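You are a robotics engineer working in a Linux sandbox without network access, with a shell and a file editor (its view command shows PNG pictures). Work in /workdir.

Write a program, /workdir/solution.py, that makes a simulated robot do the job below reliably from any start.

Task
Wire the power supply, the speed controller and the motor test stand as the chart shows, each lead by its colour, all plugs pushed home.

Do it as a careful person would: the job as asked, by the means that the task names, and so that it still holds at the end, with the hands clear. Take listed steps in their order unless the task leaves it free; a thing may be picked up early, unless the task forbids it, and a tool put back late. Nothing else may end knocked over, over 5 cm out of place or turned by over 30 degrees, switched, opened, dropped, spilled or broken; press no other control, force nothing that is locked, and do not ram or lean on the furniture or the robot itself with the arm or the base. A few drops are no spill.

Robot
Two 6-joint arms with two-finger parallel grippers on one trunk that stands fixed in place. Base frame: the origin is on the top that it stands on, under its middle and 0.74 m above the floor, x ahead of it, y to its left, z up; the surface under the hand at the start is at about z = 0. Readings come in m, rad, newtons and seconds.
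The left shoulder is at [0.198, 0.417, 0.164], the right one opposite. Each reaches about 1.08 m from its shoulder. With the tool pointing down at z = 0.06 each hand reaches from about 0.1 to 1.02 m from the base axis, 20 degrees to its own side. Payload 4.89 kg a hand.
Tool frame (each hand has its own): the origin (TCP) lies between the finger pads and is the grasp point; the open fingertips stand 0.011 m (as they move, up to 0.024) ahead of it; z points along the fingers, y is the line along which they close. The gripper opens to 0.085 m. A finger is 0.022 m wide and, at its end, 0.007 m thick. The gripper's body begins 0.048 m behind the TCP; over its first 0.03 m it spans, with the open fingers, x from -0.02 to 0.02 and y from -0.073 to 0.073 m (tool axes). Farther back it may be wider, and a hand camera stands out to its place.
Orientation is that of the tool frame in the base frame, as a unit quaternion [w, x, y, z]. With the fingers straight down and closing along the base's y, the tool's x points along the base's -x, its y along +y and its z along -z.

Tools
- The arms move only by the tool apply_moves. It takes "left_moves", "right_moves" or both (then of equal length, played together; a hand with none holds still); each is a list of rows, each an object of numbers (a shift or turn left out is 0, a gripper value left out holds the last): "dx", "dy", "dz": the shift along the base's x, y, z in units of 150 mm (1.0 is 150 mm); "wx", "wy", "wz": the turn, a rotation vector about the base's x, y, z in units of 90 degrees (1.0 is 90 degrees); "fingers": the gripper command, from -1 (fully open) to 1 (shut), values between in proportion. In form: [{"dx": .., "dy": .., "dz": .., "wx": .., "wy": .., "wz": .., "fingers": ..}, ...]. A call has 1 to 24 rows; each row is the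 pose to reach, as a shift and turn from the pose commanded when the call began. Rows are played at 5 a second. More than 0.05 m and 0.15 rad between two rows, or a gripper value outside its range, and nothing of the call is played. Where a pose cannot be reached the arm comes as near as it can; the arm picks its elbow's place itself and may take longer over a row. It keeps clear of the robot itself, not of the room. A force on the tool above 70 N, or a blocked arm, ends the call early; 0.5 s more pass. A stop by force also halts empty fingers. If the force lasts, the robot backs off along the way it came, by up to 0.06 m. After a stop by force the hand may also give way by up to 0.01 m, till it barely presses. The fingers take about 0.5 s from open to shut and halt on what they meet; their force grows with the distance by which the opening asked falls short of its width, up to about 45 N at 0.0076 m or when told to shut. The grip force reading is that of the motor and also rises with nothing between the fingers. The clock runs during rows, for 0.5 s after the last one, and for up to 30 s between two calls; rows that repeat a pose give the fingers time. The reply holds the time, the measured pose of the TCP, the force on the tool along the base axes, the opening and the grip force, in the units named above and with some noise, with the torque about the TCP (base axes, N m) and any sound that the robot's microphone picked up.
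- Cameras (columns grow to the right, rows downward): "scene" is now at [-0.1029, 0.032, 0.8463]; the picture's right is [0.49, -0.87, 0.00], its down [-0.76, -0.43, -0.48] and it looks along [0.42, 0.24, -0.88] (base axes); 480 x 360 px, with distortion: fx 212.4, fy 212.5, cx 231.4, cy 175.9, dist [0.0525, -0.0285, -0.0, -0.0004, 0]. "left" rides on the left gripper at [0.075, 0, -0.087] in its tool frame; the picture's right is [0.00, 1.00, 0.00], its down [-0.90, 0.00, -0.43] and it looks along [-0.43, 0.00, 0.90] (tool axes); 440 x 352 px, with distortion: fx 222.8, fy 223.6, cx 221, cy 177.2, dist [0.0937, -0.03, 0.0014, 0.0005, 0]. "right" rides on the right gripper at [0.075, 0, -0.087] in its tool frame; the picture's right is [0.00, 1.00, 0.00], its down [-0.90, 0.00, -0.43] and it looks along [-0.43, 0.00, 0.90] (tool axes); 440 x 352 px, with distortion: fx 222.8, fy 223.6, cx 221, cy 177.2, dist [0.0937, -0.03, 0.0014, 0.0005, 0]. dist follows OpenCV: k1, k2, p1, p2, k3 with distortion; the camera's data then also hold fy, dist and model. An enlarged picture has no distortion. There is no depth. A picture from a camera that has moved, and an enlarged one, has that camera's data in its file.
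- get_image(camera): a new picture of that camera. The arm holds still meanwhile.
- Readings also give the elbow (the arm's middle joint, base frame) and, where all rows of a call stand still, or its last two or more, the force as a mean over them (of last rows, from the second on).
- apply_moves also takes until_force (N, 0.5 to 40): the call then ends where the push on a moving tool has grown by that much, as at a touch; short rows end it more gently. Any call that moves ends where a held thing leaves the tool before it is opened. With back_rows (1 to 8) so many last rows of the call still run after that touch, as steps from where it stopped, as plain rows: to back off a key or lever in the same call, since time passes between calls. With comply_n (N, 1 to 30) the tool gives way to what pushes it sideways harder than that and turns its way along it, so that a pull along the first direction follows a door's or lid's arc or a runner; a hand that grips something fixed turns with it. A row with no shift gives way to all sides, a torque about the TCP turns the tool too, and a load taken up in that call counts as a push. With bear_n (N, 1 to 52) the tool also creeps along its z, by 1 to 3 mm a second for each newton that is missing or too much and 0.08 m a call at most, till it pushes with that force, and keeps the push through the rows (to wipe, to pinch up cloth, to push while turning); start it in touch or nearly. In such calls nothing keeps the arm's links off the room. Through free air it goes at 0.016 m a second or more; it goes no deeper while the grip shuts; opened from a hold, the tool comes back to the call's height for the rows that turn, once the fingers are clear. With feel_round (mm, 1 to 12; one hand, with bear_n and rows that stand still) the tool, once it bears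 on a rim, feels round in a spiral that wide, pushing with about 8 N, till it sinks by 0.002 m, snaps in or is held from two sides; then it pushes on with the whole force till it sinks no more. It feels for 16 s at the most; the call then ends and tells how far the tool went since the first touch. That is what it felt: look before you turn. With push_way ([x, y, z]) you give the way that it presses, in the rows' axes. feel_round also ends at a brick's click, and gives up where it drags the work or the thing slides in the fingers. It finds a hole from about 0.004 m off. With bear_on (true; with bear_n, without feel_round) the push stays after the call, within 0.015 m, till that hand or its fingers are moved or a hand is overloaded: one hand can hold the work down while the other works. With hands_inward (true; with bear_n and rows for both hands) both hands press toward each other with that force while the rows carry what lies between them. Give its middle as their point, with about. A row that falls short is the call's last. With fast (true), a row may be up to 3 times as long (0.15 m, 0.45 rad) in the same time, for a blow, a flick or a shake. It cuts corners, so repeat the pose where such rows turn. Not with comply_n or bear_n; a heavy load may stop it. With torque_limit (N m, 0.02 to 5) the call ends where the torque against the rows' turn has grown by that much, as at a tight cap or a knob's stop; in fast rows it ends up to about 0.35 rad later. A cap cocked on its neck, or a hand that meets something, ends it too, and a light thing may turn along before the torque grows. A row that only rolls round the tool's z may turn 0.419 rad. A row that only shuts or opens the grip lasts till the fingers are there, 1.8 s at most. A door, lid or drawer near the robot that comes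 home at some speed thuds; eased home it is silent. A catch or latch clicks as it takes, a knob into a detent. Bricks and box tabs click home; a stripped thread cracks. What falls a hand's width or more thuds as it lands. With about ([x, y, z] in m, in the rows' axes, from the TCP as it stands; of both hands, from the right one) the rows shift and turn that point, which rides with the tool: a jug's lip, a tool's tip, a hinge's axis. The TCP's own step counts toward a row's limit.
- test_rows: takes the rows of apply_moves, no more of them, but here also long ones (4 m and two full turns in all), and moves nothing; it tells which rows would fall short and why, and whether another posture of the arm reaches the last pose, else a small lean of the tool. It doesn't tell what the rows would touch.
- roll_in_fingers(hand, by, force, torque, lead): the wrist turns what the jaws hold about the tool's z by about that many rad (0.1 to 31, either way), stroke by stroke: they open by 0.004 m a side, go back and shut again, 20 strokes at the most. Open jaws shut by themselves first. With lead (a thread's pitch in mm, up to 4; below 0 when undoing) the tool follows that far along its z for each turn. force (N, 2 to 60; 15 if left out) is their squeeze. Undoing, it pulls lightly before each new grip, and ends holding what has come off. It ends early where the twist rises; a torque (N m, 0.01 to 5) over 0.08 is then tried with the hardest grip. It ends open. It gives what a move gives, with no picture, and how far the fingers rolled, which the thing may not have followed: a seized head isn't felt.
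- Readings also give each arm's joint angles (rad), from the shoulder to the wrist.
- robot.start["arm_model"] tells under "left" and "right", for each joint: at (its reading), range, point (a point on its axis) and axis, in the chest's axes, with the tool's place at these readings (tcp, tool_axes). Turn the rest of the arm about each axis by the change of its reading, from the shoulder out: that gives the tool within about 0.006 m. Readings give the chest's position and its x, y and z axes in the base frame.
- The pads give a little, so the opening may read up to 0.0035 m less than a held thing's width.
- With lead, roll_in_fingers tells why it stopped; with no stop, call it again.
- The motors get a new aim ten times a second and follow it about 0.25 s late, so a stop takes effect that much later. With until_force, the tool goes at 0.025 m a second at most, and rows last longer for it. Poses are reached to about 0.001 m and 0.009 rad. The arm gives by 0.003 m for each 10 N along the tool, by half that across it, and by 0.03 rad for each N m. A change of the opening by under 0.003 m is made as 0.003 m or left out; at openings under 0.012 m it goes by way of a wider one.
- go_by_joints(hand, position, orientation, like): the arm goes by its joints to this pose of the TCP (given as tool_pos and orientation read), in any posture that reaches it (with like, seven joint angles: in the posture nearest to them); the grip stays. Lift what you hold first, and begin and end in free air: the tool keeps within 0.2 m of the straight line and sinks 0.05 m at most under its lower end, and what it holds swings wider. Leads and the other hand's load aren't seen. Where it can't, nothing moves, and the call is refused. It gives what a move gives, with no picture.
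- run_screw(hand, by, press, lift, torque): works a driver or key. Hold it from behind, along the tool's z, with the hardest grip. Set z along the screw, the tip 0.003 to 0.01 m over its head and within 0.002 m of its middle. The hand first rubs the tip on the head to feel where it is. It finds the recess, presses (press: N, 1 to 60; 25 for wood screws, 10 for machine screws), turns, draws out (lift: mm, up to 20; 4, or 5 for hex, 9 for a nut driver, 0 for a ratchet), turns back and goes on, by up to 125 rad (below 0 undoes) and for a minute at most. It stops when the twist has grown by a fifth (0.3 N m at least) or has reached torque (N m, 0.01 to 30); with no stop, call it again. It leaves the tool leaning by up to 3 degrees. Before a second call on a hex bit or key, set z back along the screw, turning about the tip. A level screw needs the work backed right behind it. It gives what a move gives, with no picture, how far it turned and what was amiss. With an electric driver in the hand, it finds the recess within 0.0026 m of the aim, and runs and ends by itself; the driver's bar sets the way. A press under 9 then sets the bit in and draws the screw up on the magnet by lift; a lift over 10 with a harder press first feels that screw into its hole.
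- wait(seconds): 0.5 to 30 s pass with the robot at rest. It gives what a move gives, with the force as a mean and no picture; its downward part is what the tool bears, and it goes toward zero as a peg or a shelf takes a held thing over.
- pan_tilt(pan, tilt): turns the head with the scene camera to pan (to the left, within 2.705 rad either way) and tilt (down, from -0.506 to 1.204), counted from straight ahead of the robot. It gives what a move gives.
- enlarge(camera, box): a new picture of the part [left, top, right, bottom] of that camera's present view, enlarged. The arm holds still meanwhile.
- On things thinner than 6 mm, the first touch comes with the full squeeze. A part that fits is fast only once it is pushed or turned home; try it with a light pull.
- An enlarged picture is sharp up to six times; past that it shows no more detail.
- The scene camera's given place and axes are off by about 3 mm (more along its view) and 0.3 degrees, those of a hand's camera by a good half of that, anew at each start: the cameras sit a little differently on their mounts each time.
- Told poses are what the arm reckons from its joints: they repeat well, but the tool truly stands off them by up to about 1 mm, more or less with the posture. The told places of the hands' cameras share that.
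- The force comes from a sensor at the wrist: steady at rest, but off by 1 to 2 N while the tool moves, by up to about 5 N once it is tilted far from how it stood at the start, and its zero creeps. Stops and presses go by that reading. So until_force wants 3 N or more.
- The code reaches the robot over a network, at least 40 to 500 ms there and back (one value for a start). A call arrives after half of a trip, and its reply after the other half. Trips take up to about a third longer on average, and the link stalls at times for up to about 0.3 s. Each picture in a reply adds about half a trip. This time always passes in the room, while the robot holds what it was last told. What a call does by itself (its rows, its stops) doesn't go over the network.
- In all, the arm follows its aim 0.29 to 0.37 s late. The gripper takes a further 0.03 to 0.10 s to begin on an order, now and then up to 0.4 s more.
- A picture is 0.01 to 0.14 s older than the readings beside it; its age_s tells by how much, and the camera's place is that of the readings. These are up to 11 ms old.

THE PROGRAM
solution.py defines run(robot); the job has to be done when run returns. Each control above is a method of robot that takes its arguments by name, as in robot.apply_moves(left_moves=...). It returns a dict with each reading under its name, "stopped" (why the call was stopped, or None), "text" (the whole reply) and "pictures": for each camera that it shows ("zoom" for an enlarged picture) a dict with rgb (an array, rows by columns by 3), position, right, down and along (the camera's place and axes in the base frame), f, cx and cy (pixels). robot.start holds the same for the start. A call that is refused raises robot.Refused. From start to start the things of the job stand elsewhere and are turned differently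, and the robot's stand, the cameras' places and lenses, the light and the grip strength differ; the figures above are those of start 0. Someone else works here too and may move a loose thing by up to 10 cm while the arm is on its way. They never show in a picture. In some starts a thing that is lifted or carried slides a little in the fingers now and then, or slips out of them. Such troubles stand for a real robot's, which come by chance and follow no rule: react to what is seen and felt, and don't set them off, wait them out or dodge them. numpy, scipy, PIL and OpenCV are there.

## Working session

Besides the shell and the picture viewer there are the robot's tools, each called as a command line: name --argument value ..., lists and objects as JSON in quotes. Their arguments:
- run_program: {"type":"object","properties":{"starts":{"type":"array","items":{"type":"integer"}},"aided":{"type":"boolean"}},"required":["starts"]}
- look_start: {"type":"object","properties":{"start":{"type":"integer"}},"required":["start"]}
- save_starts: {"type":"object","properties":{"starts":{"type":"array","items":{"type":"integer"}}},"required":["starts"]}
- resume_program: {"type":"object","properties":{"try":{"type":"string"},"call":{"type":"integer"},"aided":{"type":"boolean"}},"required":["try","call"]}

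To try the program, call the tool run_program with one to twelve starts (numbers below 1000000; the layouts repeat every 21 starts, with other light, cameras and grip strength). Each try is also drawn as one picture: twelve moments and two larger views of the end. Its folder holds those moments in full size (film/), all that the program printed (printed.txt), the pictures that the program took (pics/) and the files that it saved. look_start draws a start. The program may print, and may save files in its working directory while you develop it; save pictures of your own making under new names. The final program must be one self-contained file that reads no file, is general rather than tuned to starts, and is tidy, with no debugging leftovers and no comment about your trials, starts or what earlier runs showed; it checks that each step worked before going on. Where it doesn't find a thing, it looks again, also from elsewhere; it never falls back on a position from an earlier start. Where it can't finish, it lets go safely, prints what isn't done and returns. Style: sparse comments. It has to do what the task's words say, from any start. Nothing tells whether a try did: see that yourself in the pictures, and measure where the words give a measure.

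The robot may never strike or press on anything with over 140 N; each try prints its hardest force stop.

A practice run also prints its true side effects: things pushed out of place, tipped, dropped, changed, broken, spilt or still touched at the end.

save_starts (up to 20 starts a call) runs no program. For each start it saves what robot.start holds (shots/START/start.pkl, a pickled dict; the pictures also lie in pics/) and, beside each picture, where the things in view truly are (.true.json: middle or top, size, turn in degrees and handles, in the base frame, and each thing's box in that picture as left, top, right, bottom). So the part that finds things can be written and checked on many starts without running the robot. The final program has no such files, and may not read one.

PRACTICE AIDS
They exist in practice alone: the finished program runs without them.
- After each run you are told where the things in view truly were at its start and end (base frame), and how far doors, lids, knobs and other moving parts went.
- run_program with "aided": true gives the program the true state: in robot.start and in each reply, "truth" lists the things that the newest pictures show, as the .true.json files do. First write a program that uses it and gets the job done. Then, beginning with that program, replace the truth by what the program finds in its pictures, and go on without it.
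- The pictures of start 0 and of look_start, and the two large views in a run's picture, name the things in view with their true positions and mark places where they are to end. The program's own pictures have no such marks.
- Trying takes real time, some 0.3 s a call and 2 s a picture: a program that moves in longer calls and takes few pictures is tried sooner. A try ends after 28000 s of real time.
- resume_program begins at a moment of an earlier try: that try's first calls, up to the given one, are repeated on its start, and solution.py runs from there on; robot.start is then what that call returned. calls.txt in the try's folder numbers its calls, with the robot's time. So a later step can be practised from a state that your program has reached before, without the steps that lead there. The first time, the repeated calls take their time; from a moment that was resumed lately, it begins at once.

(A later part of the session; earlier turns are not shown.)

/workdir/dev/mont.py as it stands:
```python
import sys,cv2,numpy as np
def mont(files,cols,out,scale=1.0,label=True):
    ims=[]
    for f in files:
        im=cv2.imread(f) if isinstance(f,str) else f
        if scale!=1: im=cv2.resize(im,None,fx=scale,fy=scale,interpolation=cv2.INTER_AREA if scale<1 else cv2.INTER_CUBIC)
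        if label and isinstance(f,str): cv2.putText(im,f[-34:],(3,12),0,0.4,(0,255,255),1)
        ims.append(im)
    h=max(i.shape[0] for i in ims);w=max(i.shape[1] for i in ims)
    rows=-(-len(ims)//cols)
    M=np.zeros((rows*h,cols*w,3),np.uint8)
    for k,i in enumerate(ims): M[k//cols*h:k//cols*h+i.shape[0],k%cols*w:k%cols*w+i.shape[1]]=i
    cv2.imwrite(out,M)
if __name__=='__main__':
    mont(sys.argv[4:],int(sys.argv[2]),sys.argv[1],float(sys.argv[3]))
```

View /workdir/dev/m1.png

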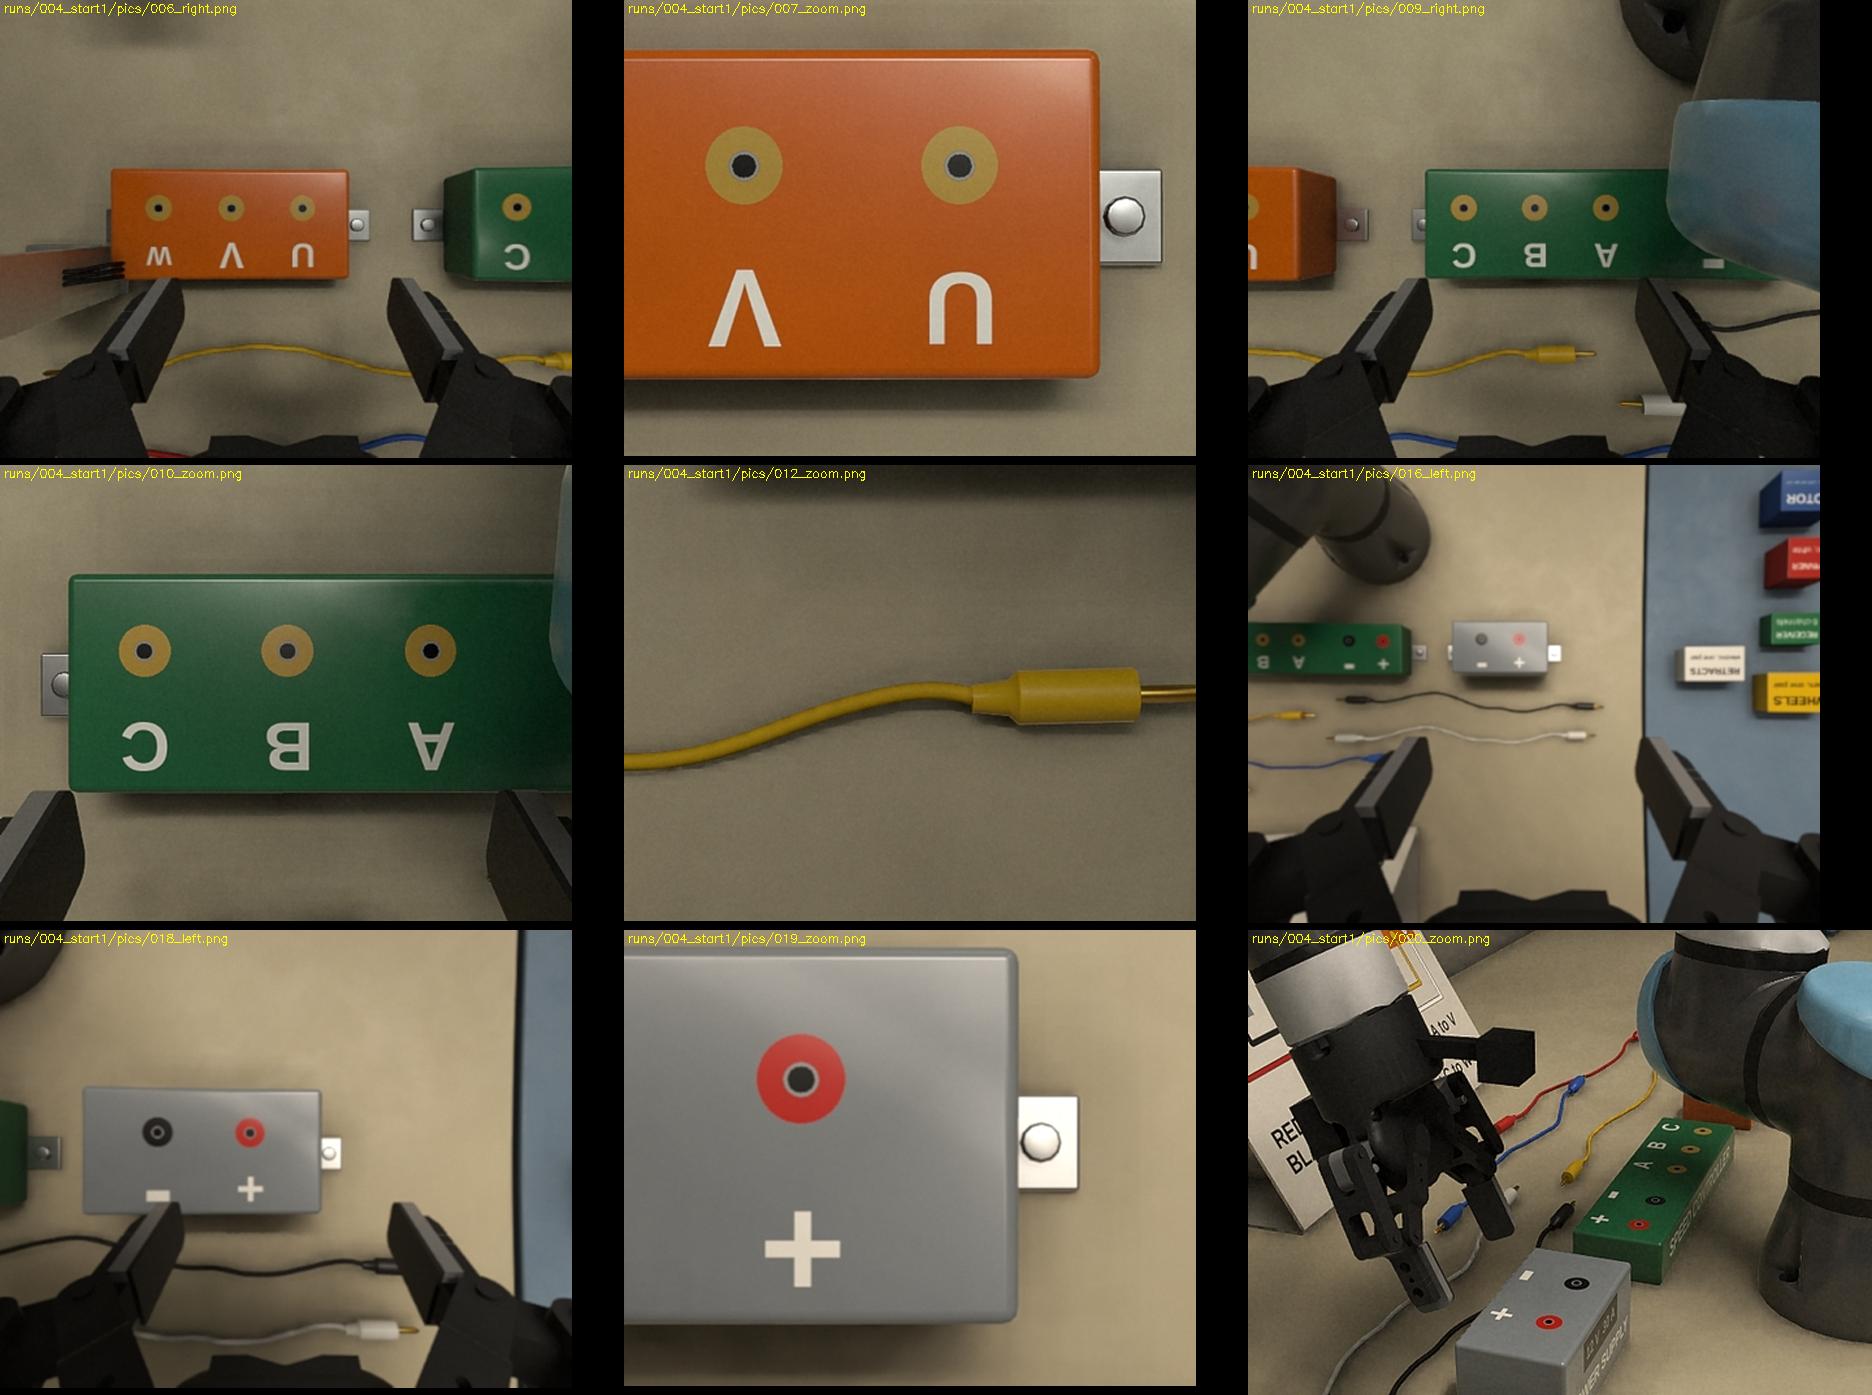

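```bash
cd /workdir; cat > dev/cam.py <<'E'
import json,cv2,numpy as np
class Cam:
    def __init__(s,f):
        f=f[:-4] if f.endswith('.png') else f
        d=json.load(open(f+'.json'));s.d=d;s.bgr=cv2.imread(f+'.png')
        s.p=np.array(d['position']);s.R=np.array([d['right'],d['down'],d['along']]).T
        s.K=np.array([[d['f'],0,d['cx']],[0,d.get('fy',d['f']),d['cy']],[0,0,1]]);s.D=np.array(d.get('dist',[0]*5),float)
    def ray(s,uv):
        n=cv2.undistortPoints(np.array(uv,float).reshape(-1,1,2),s.K,s.D).reshape(-1,2)
        r=np.c_[n,np.ones(len(n))]@s.R.T;return (r/np.linalg.norm(r,axis=1)[:,None]).squeeze()
    def proj(s,P):
        q=(np.array(P,float).reshape(-1,3)-s.p)@s.R
        return cv2.projectPoints(q,np.zeros(3),np.zeros(3),s.K,s.D)[0].reshape(-1,2)
    def plane(s,uv,z):
        r=s.ray(uv);return s.p+r*((z-s.p[2])/r[...,2])[...,None]
    def ortho(s,x0,x1,y0,y1,z,res):
        X,Y=np.meshgrid(np.arange(x1,x0,-res),np.arange(y1,y0,-res),indexing='ij')
        uv=s.proj(np.stack([X,Y,X*0+z],-1)).reshape(*X.shape,2).astype(np.float32)
        return cv2.remap(s.bgr,uv[...,0],uv[...,1],cv2.INTER_CUBIC)
def tri(*obs):
    A=np.zeros((3,3));b=np.zeros(3)
    for c,uv in obs:
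        r=c.ray(uv);M=np.eye(3)-np.outer(r,r);A+=M;b+=M@c.p
    P=np.linalg.solve(A,b);return P.round(4),[np.round(c.proj(P)[0]-uv,1).tolist() for c,uv in obs]
E
cd dev; python3 -c "
from cam import *
from mont import mont
D='../runs/004_start1/pics/'
a,b,c,d=[Cam(D+n) for n in('006_right','009_right','003_right','018_left')]
e=Cam(D+'016_left');z=Cam(D+'020_zoom')
print('C',tri((a,np.array([517,207])/1.3),(b,np.array([1464-1248,207])/1.3)))
print('+',tri((d,np.array([250,1132-930])/1.3),(z,np.array([1548-1248,1322-930])/1.3)))
print('-',tri((d,np.array([157,1132-930])/1.3),(z,np.array([1576-1248,1283-930])/1.3)))
print('c+',tri((e,np.array([1383-1248,641-465])/1.3),(z,np.array([1638-1248,1224-930])/1.3)))
print('c-',tri((e,np.array([1349-1248,641-465])/1.3),(z,np.array([1655-1248,1200-930])/1.3)))
print('A',tri((b,np.array([1605-1248,207])/1.3),(z,np.array([1677-1248,1168-930])/1.3)))
print('B',tri((b,np.array([1535-1248,207])/1.3),(z,np.array([1690-1248,1149-930])/1.3)))
ims=[cv2.resize(c.bgr,None,fx=2,fy=2,interpolation=cv2.INTER_CUBIC)]
s=Cam('../shots/6/pics/000_scene');ims.append(cv2.resize(s.bgr[150:340,150:390],None,fx=3.7,fy=3.7,interpolation=cv2.INTER_CUBIC))
mont(ims,2,'m1.png')
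import glob
for i in range(40):
  for f in glob.glob(f'../shots/{i}/pics/*.true.json'):
    t=[t for t in json.load(open(f))['things'] if 'chart' in t['name']]
    if t: print(i,{k:v for k,v in t[0].items() if k not in('name','box')});break
"
```

```text
C (array([0.2248, 0.2391, 0.0351]), [[0.0, -0.3], [0.0, 0.3]])
+ (array([0.2232, 0.6288, 0.0628]), [[-0.4, -0.8], [-0.8, 0.2]])
- (array([0.2231, 0.5791, 0.063 ]), [[-0.8, -1.1], [-1.0, 0.3]])
c+ (array([0.2223, 0.4407, 0.0404]), [[-0.2, -0.3], [-0.4, 0.2]])
c- (array([0.2223, 0.3955, 0.04  ]), [[-0.4, -0.5], [-0.8, 0.3]])
A (array([0.2234, 0.3269, 0.0394]), [[-0.5, -1.9], [-1.4, -0.0]])
B (array([0.2233, 0.2836, 0.0394]), [[-0.5, -1.9], [-1.4, 0.0]])
1 {'centre': [0.596, 0.27, 0.133], 'size': [0.42, 0.193, 0.265], 'yaw': -89.0, 'tilt': 0, 'foot_top_z': [0.0, 0.265]}
3 {'centre': [0.556, 0.287, 0.133], 'size': [0.42, 0.193, 0.265], 'yaw': -98.0, 'tilt': 0, 'foot_top_z': [0.0, 0.265]}
7 {'centre': [0.551, 0.311, 0.133], 'size': [0.42, 0.193, 0.265], 'yaw': -85.0, 'tilt': 0, 'foot_top_z': [0.0, 0.265]}
8 {'centre': [0.603, 0.123, 0.133], 'size': [0.42, 0.193, 0.265], 'yaw': -85.0, 'tilt': 0, 'foot_top_z': [0.0, 0.265]}
10 {'centre': [0.595, 0.314, 0.133], 'size': [0.42, 0.193, 0.265], 'yaw': -82.0, 'tilt': 0, 'foot_top_z': [0.0, 0.265]}
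11 {'centre': [0.543, 0.276, 0.133], 'size': [0.42, 0.193, 0.265], 'yaw': -88.0, 'tilt': 0, 'foot_top_z': [0.0, 0.265]}
12 {'centre': [0.598, 0.161, 0.133], 'size': [0.42, 0.193, 0.265], 'yaw': -87.0, 'tilt': 0, 'foot_top_z': [0.0, 0.265]}
13 {'centre': [0.551, 0.244, 0.133], 'size': [0.42, 0.193, 0.265], 'yaw': -92.0, 'tilt': 0, 'foot_top_z': [0.0, 0.265]}
15 {'centre': [0.548, 0.291, 0.133], 'size': [0.42, 0.193, 0.265], 'yaw': -85.0, 'tilt': 0, 'foot_top_z': [0.0, 0.265]}
16 {'centre': [0.58, 0.197, 0.133], 'size': [0.42, 0.193, 0.265], 'yaw': -82.0, 'tilt': 0, 'foot_top_z': [0.0, 0.265]}
17 {'centre': [0.57, 0.288, 0.133], 'size': [0.42, 0.193, 0.265], 'yaw': -79.0, 'tilt': 0, 'foot_top_z': [0.0, 0.265]}
18 {'centre': [0.578, 0.28, 0.133], 'size': [0.42, 0.193, 0.265], 'yaw': -85.0, 'tilt': 0, 'foot_top_z': [0.0, 0.265]}
22 {'centre': [0.596, 0.27, 0.133], 'size': [0.42, 0.193, 0.265], 'yaw': -89.0, 'tilt': 0, 'foot_top_z': [0.0, 0.265]}
24 {'centre': [0.556, 0.287, 0.133], 'size': [0.42, 0.193, 0.265], 'yaw': -98.0, 'tilt': 0, 'foot_top_z': [0.0, 0.265]}
25 {'centre': [0.55, 0.339, 0.133], 'size': [0.42, 0.193, 0.265], 'yaw': -95.0, 'tilt': 0, 'foot_top_z': [0.0, 0.265]}
27 {'centre': [0.579, 0.31, 0.133], 'size': [0.42, 0.193, 0.265], 'yaw': -77.0, 'tilt': 0, 'foot_top_z': [0.0, 0.265]}
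28 {'centre': [0.551, 0.311, 0.133], 'size': [0.42, 0.193, 0.265], 'yaw': -85.0, 'tilt': 0, 'foot_top_z': [0.0, 0.265]}
29 {'centre': [0.603, 0.123, 0.133], 'size': [0.42, 0.193, 0.265], 'yaw': -85.0, 'tilt': 0, 'foot_top_z': [0.0, 0.265]}
31 {'centre': [0.595, 0.314, 0.133], 'size': [0.42, 0.193, 0.265], 'yaw': -82.0, 'tilt': 0, 'foot_top_z': [0.0, 0.265]}
32 {'centre': [0.543, 0.276, 0.133], 'size': [0.42, 0.193, 0.265], 'yaw': -88.0, 'tilt': 0, 'foot_top_z': [0.0, 0.265]}
33 {'centre': [0.598, 0.161, 0.133], 'size': [0.42, 0.193, 0.265], 'yaw': -87.0, 'tilt': 0, 'foot_top_z': [0.0, 0.265]}
34 {'centre': [0.551, 0.244, 0.133], 'size': [0.42, 0.193, 0.265], 'yaw': -92.0, 'tilt': 0, 'foot_top_z': [0.0, 0.265]}
35 {'centre': [0.547, 0.298, 0.133], 'size': [0.42, 0.193, 0.265], 'yaw': -89.0, 'tilt': 0, 'foot_top_z': [0.0, 0.265]}
37 {'centre': [0.58, 0.197, 0.133], 'size': [0.42, 0.193, 0.265], 'yaw': -82.0, 'tilt': 0, 'foot_top_z': [0.0, 0.265]}
38 {'centre': [0.57, 0.288, 0.133], 'size': [0.42, 0.193, 0.265], 'yaw': -79.0, 'tilt': 0, 'foot_top_z': [0.0, 0.265]}
```

View /workdir/dev/m1.png

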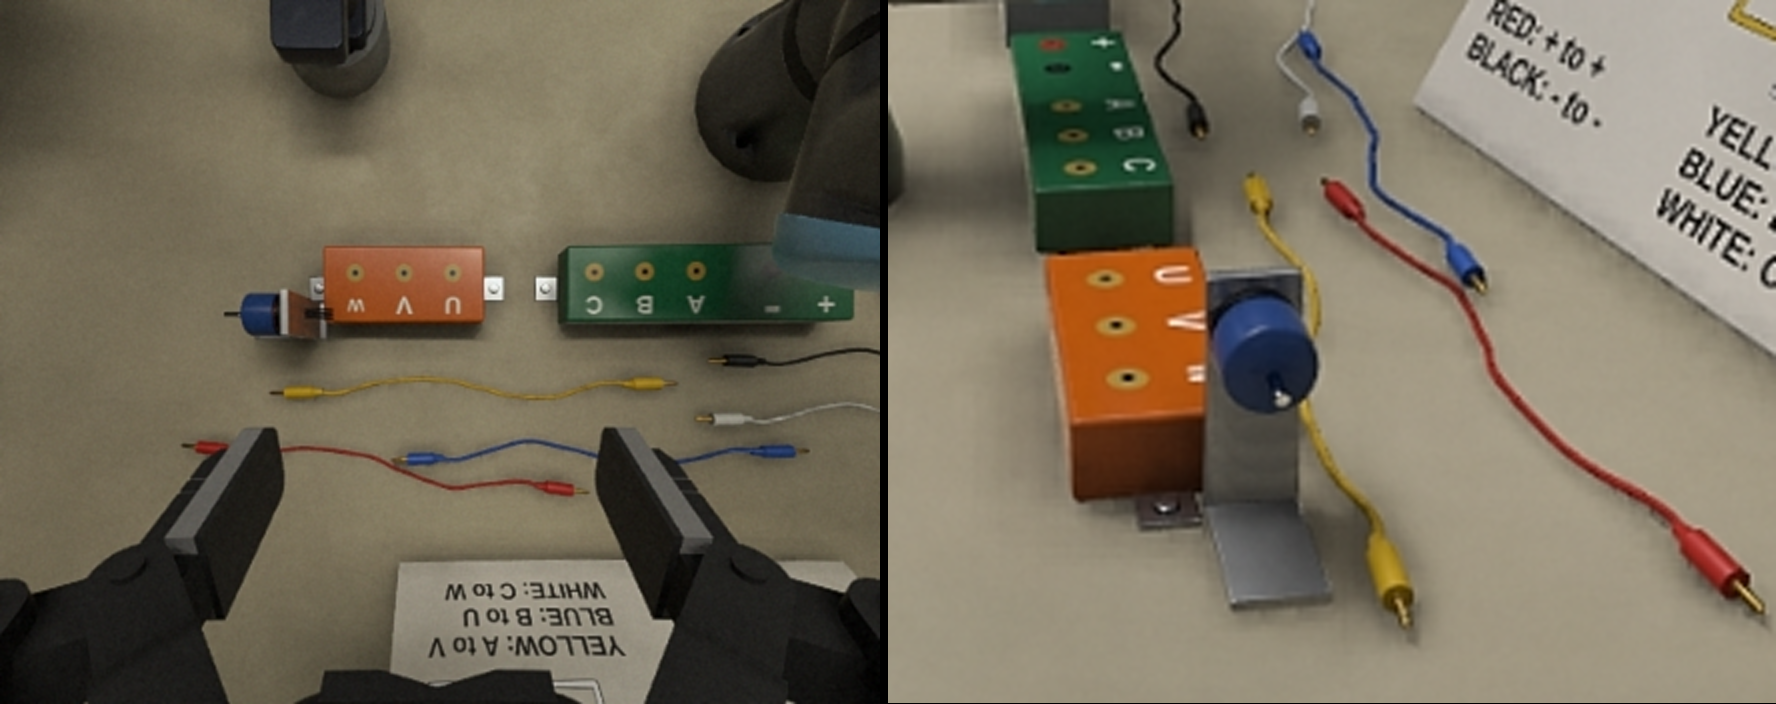

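```bash
cd /workdir/dev; python3 -c "
from cam import *
from mont import mont
D='../runs/004_start1/pics/'
a,b,c,d=[Cam(D+n) for n in('006_right','009_right','003_right','018_left')]
for n,p,q in (('W',(158,208),(356,272)),('V',(231,208),(404,272)),('U',(302,208),(452,272)),('cornerUL',(111,169),(324,246)),('UR',(348,169),(484,246)),('LR',(349,279),(484,322))):
    print(n,tri((a,np.array(p)/1.3),(c,np.array(q)/2)))
print('ctrl corners',c.plane(np.array([[568,246],[568,320],[853,318]])/2,.038).round(3))
print('ctrl corners',b.plane(np.array([[1426-1248,169],[1426-1248,279]])/1.3,.038).round(3))
print('sup corners',d.plane(np.array([[83,1087-930],[321,1090-930],[321,1213-930],[84,1213-930]])/1.3,.061).round(3))
s=Cam('../shots/6/pics/000_scene')
f=lambda u,v:np.array([(u-888)/3.7+150,v/3.7+150])
print('W',s.plane(f(1128,377),.041).round(3),'V',s.plane(f(1116,325),.041).round(3),'foot',[s.plane(f(*p),.003).round(3) for p in((1205,507),(1297,503),(1231,603),(1331,599))])
for p in((1208,275),(1300,272)):
  for z in(.09,.1,.11,.12):print(z,s.plane(f(*p),z).round(3),end=' ')
  print()
for z in (.09,.1,.11):print(z,c.plane(np.array([[281,289],[281,335],[290,289],[243,297],[243,331],[224,313]])/2,z).round(3).tolist())
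print(c.plane(np.array([[326,295],[326,337]])/2,0.003).round(3).tolist())
ims=[]
for i in (0,22,23,24,25,26,27,28,8,9,10,11,33,13,14,15,16,38,39,19,20):
    im=Cam(f'../shots/{i}/pics/000_scene').ortho(0.1,0.52,-0.4,0.9,0.04,.0022)
    for x in (0.2,0.3,0.4,0.5): cv2.line(im,(0,int((.52-x)/.0022)),(10,int((.52-x)/.0022)),(0,255,255))
    for y in np.arange(-.2,.9,.2): cv2.putText(im,'|%.1f'%y,(int((.9-y)/.0022)-2,185),0,.35,(0,255,255))
    cv2.putText(im,str(i%21),(15,15),0,.5,(0,255,255));ims.append(im)
mont(ims,3,'m1.png')
"
```

```text
W (array([0.2258, 0.0212, 0.041 ]), [[0.0, 0.1], [-0.0, -0.0]])
V (array([0.2256, 0.0649, 0.0406]), [[0.0, 0.0], [-0.0, -0.0]])
U (array([0.2254, 0.1087, 0.0393]), [[0.2, -0.0], [-0.1, 0.0]])
cornerUL (array([ 0.2016, -0.0086,  0.0361]), [[-0.0, -0.1], [0.0, 0.0]])
UR (array([0.1993, 0.1391, 0.0281]), [[0.0, -0.0], [-0.0, 0.0]])
LR (array([0.2705, 0.1391, 0.0313]), [[-0.1, 0.0], [0.0, -0.0]])
ctrl corners [[0.202 0.215 0.038]
 [0.269 0.215 0.038]
 [0.269 0.46  0.038]]
ctrl corners [[0.202 0.217 0.038]
 [0.269 0.217 0.038]]
sup corners [[0.2   0.541 0.061]
 [0.201 0.668 0.061]
 [0.268 0.668 0.061]
 [0.267 0.541 0.061]]
W [0.229 0.114 0.041] V [0.229 0.158 0.041] foot [array([0.254, 0.078, 0.003]), array([0.289, 0.076, 0.003]), array([0.254, 0.018, 0.003]), array([0.288, 0.015, 0.003])]
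0.09 [0.258 0.098 0.09 ] 0.1 [0.254 0.077 0.1  ] 0.11 [0.251 0.056 0.11 ] 0.12 [0.248 0.036 0.12 ] 
0.09 [0.292 0.096 0.09 ] 0.1 [0.288 0.075 0.1  ] 0.11 [0.283 0.054 0.11 ] 0.12 [0.279 0.034 0.12 ] 
0.09 [[0.248, -0.029, 0.09], [0.285, -0.029, 0.09], [0.248, -0.022, 0.09], [0.255, -0.058, 0.09], [0.282, -0.058, 0.09], [0.268, -0.073, 0.09]]
0.1 [[0.25, -0.025, 0.1], [0.285, -0.025, 0.1], [0.25, -0.018, 0.1], [0.256, -0.054, 0.1], [0.282, -0.054, 0.1], [0.269, -0.068, 0.1]]
0.11 [[0.251, -0.022, 0.11], [0.286, -0.022, 0.11], [0.251, -0.015, 0.11], [0.257, -0.049, 0.11], [0.283, -0.05, 0.11], [0.269, -0.063, 0.11]]
[[0.242, -0.016, 0.003], [0.284, -0.016, 0.003]]
```

View /workdir/dev/m1.png

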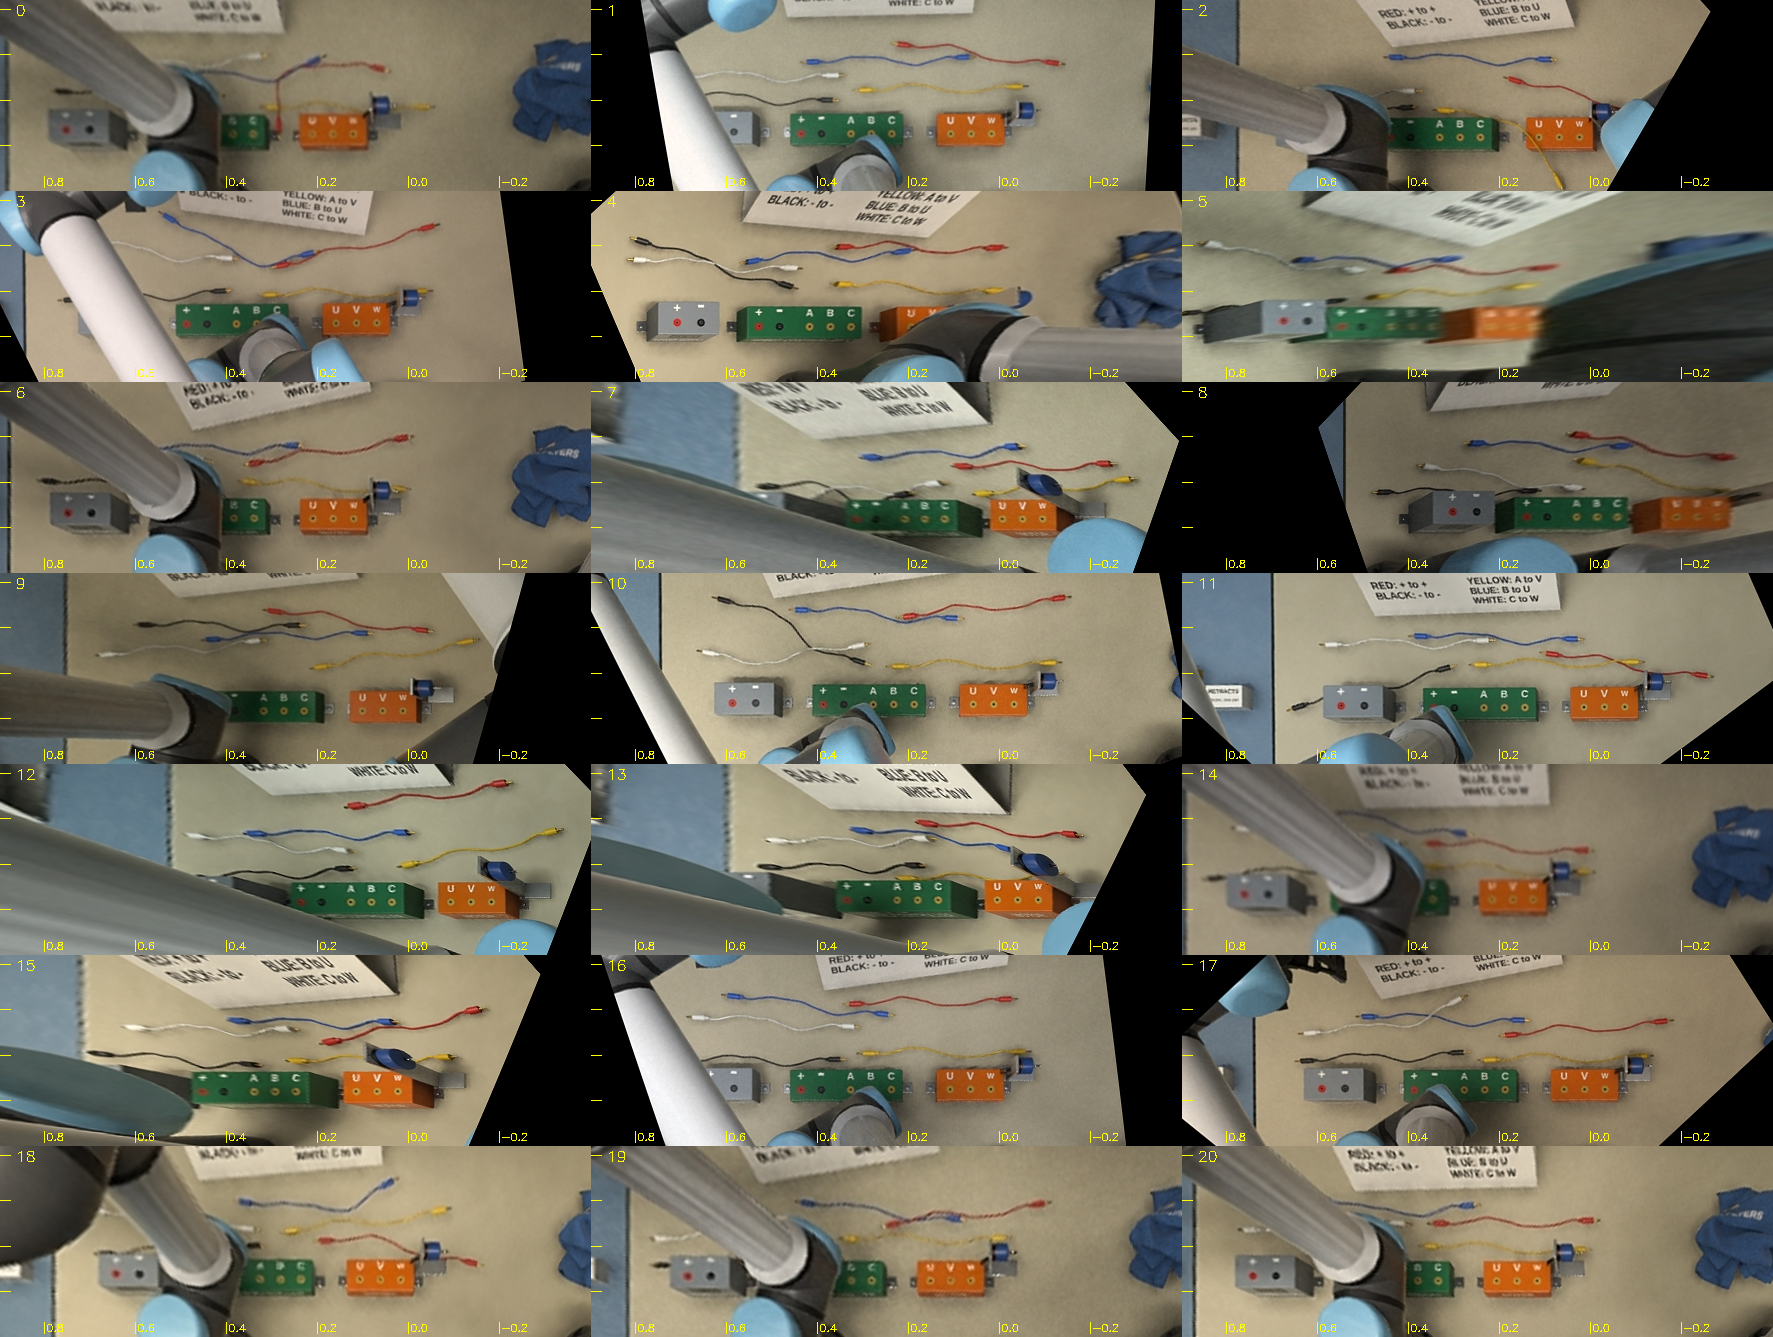

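```bash
cd /workdir; cat > dev/base1.py <<'E'
import time, pickle
import numpy as np, cv2
from scipy.spatial.transform import Rotation as Rot
rad=np.radians
UP=np.array([0,0,1.])
def qR(q): return Rot.from_quat([q[1],q[2],q[3],q[0]]).as_matrix()
def att(psi,th):
    u=np.array([np.cos(psi),np.sin(psi),0]);x=np.cos(th)*u+np.sin(th)*UP;z=np.sin(th)*u-np.cos(th)*UP
    return np.column_stack([x,np.cross(z,x),z])
CAM=np.array([.075,0,-.087])
def fing(w): return float(np.clip(1-2*w/.085,-1,1))
def rows_of(p0,R0,poses,f=None):
    out=[]
    for p,R in poses:
        r=dict(zip(('dx','dy','dz','wx','wy','wz'),map(float,np.r_[(p-p0)/.15,Rot.from_matrix(R@R0.T).as_rotvec()/(np.pi/2)])))
        if f is not None:r['fingers']=f
        out.append(r)
    return out
class H:
    def __init__(s,robot):
        s.r=robot;s.last=robot.start;s.st={};s.cmd={}
        for h in('left','right'): s.sync(h)
    def sync(s,h):
        p,R=s.pose(h);s.cmd[h]=(p,R)
        psi=np.arctan2(R[0,1],-R[1,1]);th=np.arctan2(R[2,0],-R[2,2])
        ref=s.st[h][3] if h in s.st else None
        if ref is None:
            j=s.last[h+'_joint angles'];ref=np.pi+(j[6]-j[0])*(1 if h=='left' else -1)
        psi=ref+(psi-ref+np.pi)%(2*np.pi)-np.pi
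        s.st[h]=np.r_[p,psi,th]
    def pose(s,h): return np.array(s.last[h+'_tool_pos']),qR(s.last[h+'_orientation'])
    def go(s,h,p,psi=None,th=None,step=.04,f=None,hold=0,**kw):
        a=s.st[h];b=np.r_[p,a[3] if psi is None else psi,a[4] if th is None else th];d=b-a
        n=int(max(1,np.ceil(np.linalg.norm(d[:3])/step),np.ceil(np.linalg.norm(d[3:])/.13)))
        ts=list(np.arange(1,n+1)/n)+[1]*hold;t=time.time()
        while ts:
            part,ts=ts[:24],ts[24:]
            poses=[((a+d*k)[:3],att(*(a+d*k)[3:])) for k in part]
            s.last=s.r.apply_moves(**{h+'_moves':rows_of(*s.cmd[h],poses,f)},**kw);s.cmd[h]=poses[-1];s.st[h]=a+d*part[-1]
            extra=[l for l in s.last['text'].split('\n') if not l.startswith(('left_','right_','chest','clock','head','left joints','right joints'))]
            if extra:print('   TEXT',extra)
            if s.last['stopped'] or np.linalg.norm(s.pose(h)[0]-s.cmd[h][0])>.015:
                print('   STOP',s.last['stopped']);s.sync(h);break
        q,Q=s.pose(h)
        print(h,'t=%.1f'%s.last['clock'],'real %.1f'%(time.time()-t),'at',q.round(4),'err',((q-b[:3])*1000).round(1),np.degrees(Rot.from_matrix(Q@att(*b[3:]).T).as_rotvec()).round(2),'F',s.last[h+'_wrist_force'],'w',s.last[h+'_gripper_width'],s.last[h+'_grasp_force'],'j',s.last[h+'_joint angles'][0],s.last[h+'_joint angles'][6])
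        return s.last
    def rel(s,h,d,**kw): return s.go(h,s.st[h][:3]+d,**kw)
    def zoom(s,cam,P,k=6):
        pic=s.r.get_image(camera=cam)['pictures'][cam] if cam!='scene' or not hasattr(s,'sc') else s.sc
        if cam=='scene':s.sc=pic
        q=np.array([pic[a] for a in('right','down','along')])@(np.array(P)-pic['position'])
        u=pic['f']*q[0]/q[2]+pic['cx'];v=pic['f']*q[1]/q[2]+pic['cy'];hh,ww=pic['rgb'].shape[:2]
        u=np.clip(u,ww/k/2,ww-ww/k/2);v=np.clip(v,hh/k/2,hh-hh/k/2)
        return s.r.enlarge(camera=cam,box=[int(u-ww/k/2),int(v-hh/k/2),int(u+ww/k/2),int(v+hh/k/2)])
def truth(r,name):
    for t in r['truth'] if isinstance(r['truth'],list) else r['truth'].get('things',[]):
        if t['name'].startswith(name): print('   ',{k:v for k,v in t.items() if k!='box'})
E
cat dev/base1.py > solution.py; cat >> solution.py <<'E'
def run(robot):
    h=H(robot);L='left'
    print(h.st)
    c=np.array([.307,.384,.006]);psi=rad(271);th=rad(45)
    u=np.array([np.cos(psi),np.sin(psi),0])
    front=c+u*.009
    corner=front-u*.018;corner[2]=.001
    R=att(psi,th);tcp=corner-R@[-.011,0,.0235]
    tip=R.T@(front+u*.017-tcp);print('tip in tool',tip)
    h.go(L,[.4,.5,.28],rad(230),rad(20),f=fing(.03))
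    h.go(L,tcp+[0,0,.06],psi,th)
    h.zoom(L,c,3)
    h.go(L,tcp,step=.02,hold=1)
    h.zoom(L,c,4);h.zoom('scene',c,6)
    h.rel(L,[0,0,0],f=1,hold=3)
    h.zoom(L,c,4)
    h.rel(L,[0,0,.1],step=.02)
    p,R=h.pose(L);r=h.zoom(L,p+R@tip,4);truth(r,'black')
    S=np.array([.225,.579,.06]);psi=rad(350);th=-rad(45);R=att(psi,th)
    h.go(L,S+[0.08,-.05,.12]-R@tip,psi,th,step=.02)
    h.go(L,S+[0,0,.005]-R@tip,step=.02,hold=1)
    r=h.zoom(L,S+[0,0,.015],3);truth(r,'black');h.zoom('scene',S+[0,0,.03],4)
    for i in range(8):
        h.rel(L,[0,0,-.003],hold=2)
        if h.last['left_wrist_force'][2]>25 or h.last['left_wrist_force'][2]<-25:break
    r=h.zoom(L,S+[0,0,.015],3);truth(r,'black');h.zoom('scene',S+[0,0,.03],4)
E
```

```text
(no output)
```

run_program --starts '[1]' --aided true

```text
start 1: the program ran to its end; ended at 24 s after 29 calls; force stops 0; side effects: black lead b is still touched; picture: runs/005_start1/film.png
truly, at the start (base frame, m): red test lead middle [0.412, 0.046, 0.003]; red banana plug middle [0.432, 0.218, 0.006], turned -6.0 degrees; red banana plug middle [0.391, -0.127, 0.006], turned -4.0 degrees; black test lead middle [0.311, 0.558, 0.003]; black banana plug middle [0.317, 0.732, 0.006], turned 0.0 degrees; black banana plug middle [0.307, 0.384, 0.006], turned 1.0 degrees; yellow test lead middle [0.333, 0.13, 0.003]; yellow banana plug middle [0.329, 0.304, 0.006], turned 2.0 degrees; yellow banana plug middle [0.337, -0.044, 0.006], turned 177.0 degrees; blue test lead middle [0.398, 0.249, 0.003]; blue banana plug middle [0.393, 0.423, 0.006], turned 3.0 degrees; blue banana plug middle [0.404, 0.076, 0.006], turned 4.0 degrees; white test lead middle [0.361, 0.545, 0.003]; white banana plug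 middle [0.361, 0.719, 0.006], turned 2.0 degrees; white banana plug middle [0.363, 0.371, 0.006], turned 3.0 degrees; wiring chart middle [0.596, 0.27, 0.133], turned -89.0 degrees
truly, at the end (base frame, m): red test lead middle [0.412, 0.046, 0.003]; red banana plug middle [0.432, 0.218, 0.006], turned -6.0 degrees; red banana plug middle [0.391, -0.127, 0.006], turned -4.0 degrees; black test lead middle [0.182, 0.568, 0.064]; black banana plug middle [0.268, 0.507, 0.006], turned 75.0 degrees; black banana plug middle [0.222, 0.58, 0.086], turned -16.0 degrees; yellow test lead middle [0.333, 0.13, 0.003]; yellow banana plug middle [0.329, 0.304, 0.006], turned 2.0 degrees; yellow banana plug middle [0.337, -0.044, 0.006], turned 177.0 degrees; blue test lead middle [0.398, 0.249, 0.003]; blue banana plug middle [0.393, 0.423, 0.006], turned 3.0 degrees; blue banana plug middle [0.404, 0.076, 0.006], turned 4.0 degrees; white test lead middle [0.361, 0.545, 0.003]; white banana plug middle [0.361, 0.719, 0.006], turned 2.0 degrees; white banana plug middle [0.363, 0.371, 0.006], turned 3.0 degrees; wiring chart middle [0.596, 0.27, 0.133], turned -89.0 degrees
: [0.309, 0.545, 0.046], 'corners': [[0.307, 0.407, 0.103], [0.307, 0.407, 0.103], [0.314, 0.688, 0.006], [0.314, 0.688, 0.006]], 'top_z': 0.103}
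    {'name': 'black banana plug', 'centre': [0.316, 0.712, 0.006], 'size': [0.012, 0.012, 0.052], 'yaw': -4.0, 'tilt': 90, 'foot_top_z': [-0.001, 0.013]}
    {'name': 'black banana plug', 'centre': [0.306, 0.383, 0.102], 'size': [0.012, 0.012, 0.052], 'yaw': 179.0, 'tilt': 90, 'foot_top_z': [0.096, 0.109]}
left t=14.1 real 22.8 at [0.324  0.5262 0.2241] err [-0.1  0.6  0.3] [-0.03  0.36 -0.04] F [1.0, 0.8, -1.7] w 0.012 39.9 j -0.483 2.641
left t=16.5 real 14.4 at [0.2437 0.5761 0.1092] err [-0.4  0.5  0.4] [-0.05  0.1  -0.04] F [1.2, 1.2, -1.5] w 0.012 40.1 j -0.71 2.428
    {'name': 'black test lead', 'centre': [0.179, 0.567, 0.065], 'corners': [[0.139, 0.585, 0.064], [0.245, 0.513, 0.006], [0.245, 0.513, 0.006], [0.139, 0.586, 0.073]], 'top_z': 0.14}
    {'name': 'black banana plug', 'centre': [0.268, 0.507, 0.006], 'size': [0.012, 0.012, 0.052], 'yaw': 75.0, 'tilt': 90, 'foot_top_z': [-0.002, 0.015]}
    {'name': 'black banana plug', 'centre': [0.221, 0.579, 0.09], 'size': [0.012, 0.012, 0.052], 'yaw': -16.0, 'tilt': 2, 'foot_top_z': [0.064, 0.116]}
left t=18.0 real 5.7 at [0.2436 0.5759 0.106 ] err [-0.5  0.3  0.2] [-0.05  0.1  -0.04] F [1.3, 1.6, -1.4] w 0.012 40.1 j -0.71 2.428
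left t=19.2 real 4.7 at [0.2439 0.5761 0.105 ] err [-0.2  0.5  2.2] [-0.15  0.62 -0.1 ] F [0.9, 0.3, 7.2] w 0.012 40.0 j -0.707 2.433
left t=20.5 real 6.4 at [0.2446 0.5764 0.1046] err [0.5 0.8 4.8] [-0.12  0.98 -0.1 ] F [0.2, -0.3, 16.5] w 0.012 39.7 j -0.703 2.44
left t=21.7 real 5.7 at [0.2456 0.5765 0.1038] err [1.5 0.9 7. ] [ 0.12  1.33 -0.18] F [1.9, 0.5, 25.0] w 0.012 39.3 j -0.698 2.447
left t=22.9 real 6.1 at [0.2456 0.5769 0.1015] err [1.5 1.3 7.7] [ 0.12  1.33 -0.18] F [2.6, 0.9, 25.0] w 0.012 40.1 j -0.7 2.445
left t=24.1 real 6.7 at [0.2459 0.5764 0.0985] err [1.8 0.8 7.7] [ 0.08  1.33 -0.29] F [2.5, 0.4, 25.3] w 0.012 39.5 j -0.7 2.447
    {'name': 'black test lead', 'centre': [0.182, 0.568, 0.064], 'corners': [[0.141, 0.587, 0.064], [0.245, 0.513, 0.006], [0.245, 0.513, 0.006], [0.142, 0.588, 0.073]], 'top_z': 0.137}
    {'name': 'black banana plug', 'centre': [0.268, 0.507, 0.006], 'size': [0.012, 0.012, 0.052], 'yaw': 75.0, 'tilt': 90, 'foot_top_z': [-0.002, 0.015]}
    {'name': 'black banana plug', 'centre': [0.222, 0.58, 0.086], 'size': [0.012, 0.012, 0.052], 'yaw': -16.0, 'tilt': 6, 'foot_top_z': [0.059, 0.113]}
```

```bash
cd /workdir; head -c 2500 runs/005_start1/printed.txt; python3 dev/mont.py dev/m1.png 4 1 $(ls runs/005_start1/pics/*zoom.png | tail -8)
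```

```text
{'left': array([0.5138    , 0.5739    , 0.259     , 3.14159265, 0.        ]), 'right': array([ 0.4654    ,  0.0914    ,  0.3256    ,  3.14359265, -0.        ])}
tip in tool [1.72842712e-02 4.31876128e-17 4.47132034e-02]
left t=2.2 real 3.8 at [0.3994 0.5002 0.2799] err [-0.6  0.2 -0.1] [ 0.26  0.07 -0.08] F [-0.4, 0.9, 1.3] w 0.0304 0.0 j -0.675 0.187
left t=4.2 real 3.5 at [0.3064 0.4016 0.0856] err [-0.3 -0.2  0.2] [-0.23 -0.08  0.08] F [-1.7, 1.3, 3.1] w 0.0304 0.0 j -1.047 0.4
left t=5.8 real 3.2 at [0.3067 0.4023 0.0285] err [0.  0.5 3.1] [0.45 1.13 0.02] F [-0.1, -1.2, 19.2] w 0.0304 0.7 j -1.031 0.431
left t=7.8 real 7.2 at [0.3055 0.4036 0.0291] err [-1.2  1.8  3.7] [-0.16  0.36  0.08] F [-6.7, 3.6, 20.9] w 0.012 39.6 j -1.049 0.403
left t=9.8 real 9.6 at [0.306  0.402  0.1256] err [-0.7  0.2  0.2] [-0.08 -0.08  0.08] F [-1.9, 2.2, 2.3] w 0.012 40.0 j -1.049 0.4
    {'name': 'black test lead', 'centre': [0.309, 0.545, 0.046], 'corners': [[0.307, 0.407, 0.103], [0.307, 0.407, 0.103], [0.314, 0.688, 0.006], [0.314, 0.688, 0.006]], 'top_z': 0.103}
    {'name': 'black banana plug', 'centre': [0.316, 0.712, 0.006], 'size': [0.012, 0.012, 0.052], 'yaw': -4.0, 'tilt': 90, 'foot_top_z': [-0.001, 0.013]}
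    {'name': 'black banana plug', 'centre': [0.306, 0.383, 0.102], 'size': [0.012, 0.012, 0.052], 'yaw': 179.0, 'tilt': 90, 'foot_top_z': [0.096, 0.109]}
left t=14.1 real 22.8 at [0.324  0.5262 0.2241] err [-0.1  0.6  0.3] [-0.03  0.36 -0.04] F [1.0, 0.8, -1.7] w 0.012 39.9 j -0.483 2.641
left t=16.5 real 14.4 at [0.2437 0.5761 0.1092] err [-0.4  0.5  0.4] [-0.05  0.1  -0.04] F [1.2, 1.2, -1.5] w 0.012 40.1 j -0.71 2.428
    {'name': 'black test lead', 'centre': [0.179, 0.567, 0.065], 'corners': [[0.139, 0.585, 0.064], [0.245, 0.513, 0.006], [0.245, 0.513, 0.006], [0.139, 0.586, 0.073]], 'top_z': 0.14}
    {'name': 'black banana plug', 'centre': [0.268, 0.507, 0.006], 'size': [0.012, 0.012, 0.052], 'yaw': 75.0, 'tilt': 90, 'foot_top_z': [-0.002, 0.015]}
    {'name': 'black banana plug', 'centre': [0.221, 0.579, 0.09], 'size': [0.012, 0.012, 0.052], 'yaw': -16.0, 'tilt': 2, 'foot_top_z': [0.064, 0.116]}
left t=18.0 real 5.7 at [0.2436 0.5759 0.106 ] err [-0.5  0.3  0.2] [-0.05  0.1  -0.04] F [1.3, 1.6, -1.4] w 0.012 40.1 j -0.71 2.428
left t=19.2 real 4.7 at [0.2439 0.5761 0.105 ] err [-0.2  0.5  2.2] [-0.15  0.62 -0.1 ] F [0.9, 0.3, 7.2] w 0.012 40.0 j -0.707 2.433
left t=20.5 real 6.4 at [0.2446 0.5764 0.1046] err [0.5 0.8 4.8] [-0.12  0.98 -0.1 ] F [0.2, 
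```

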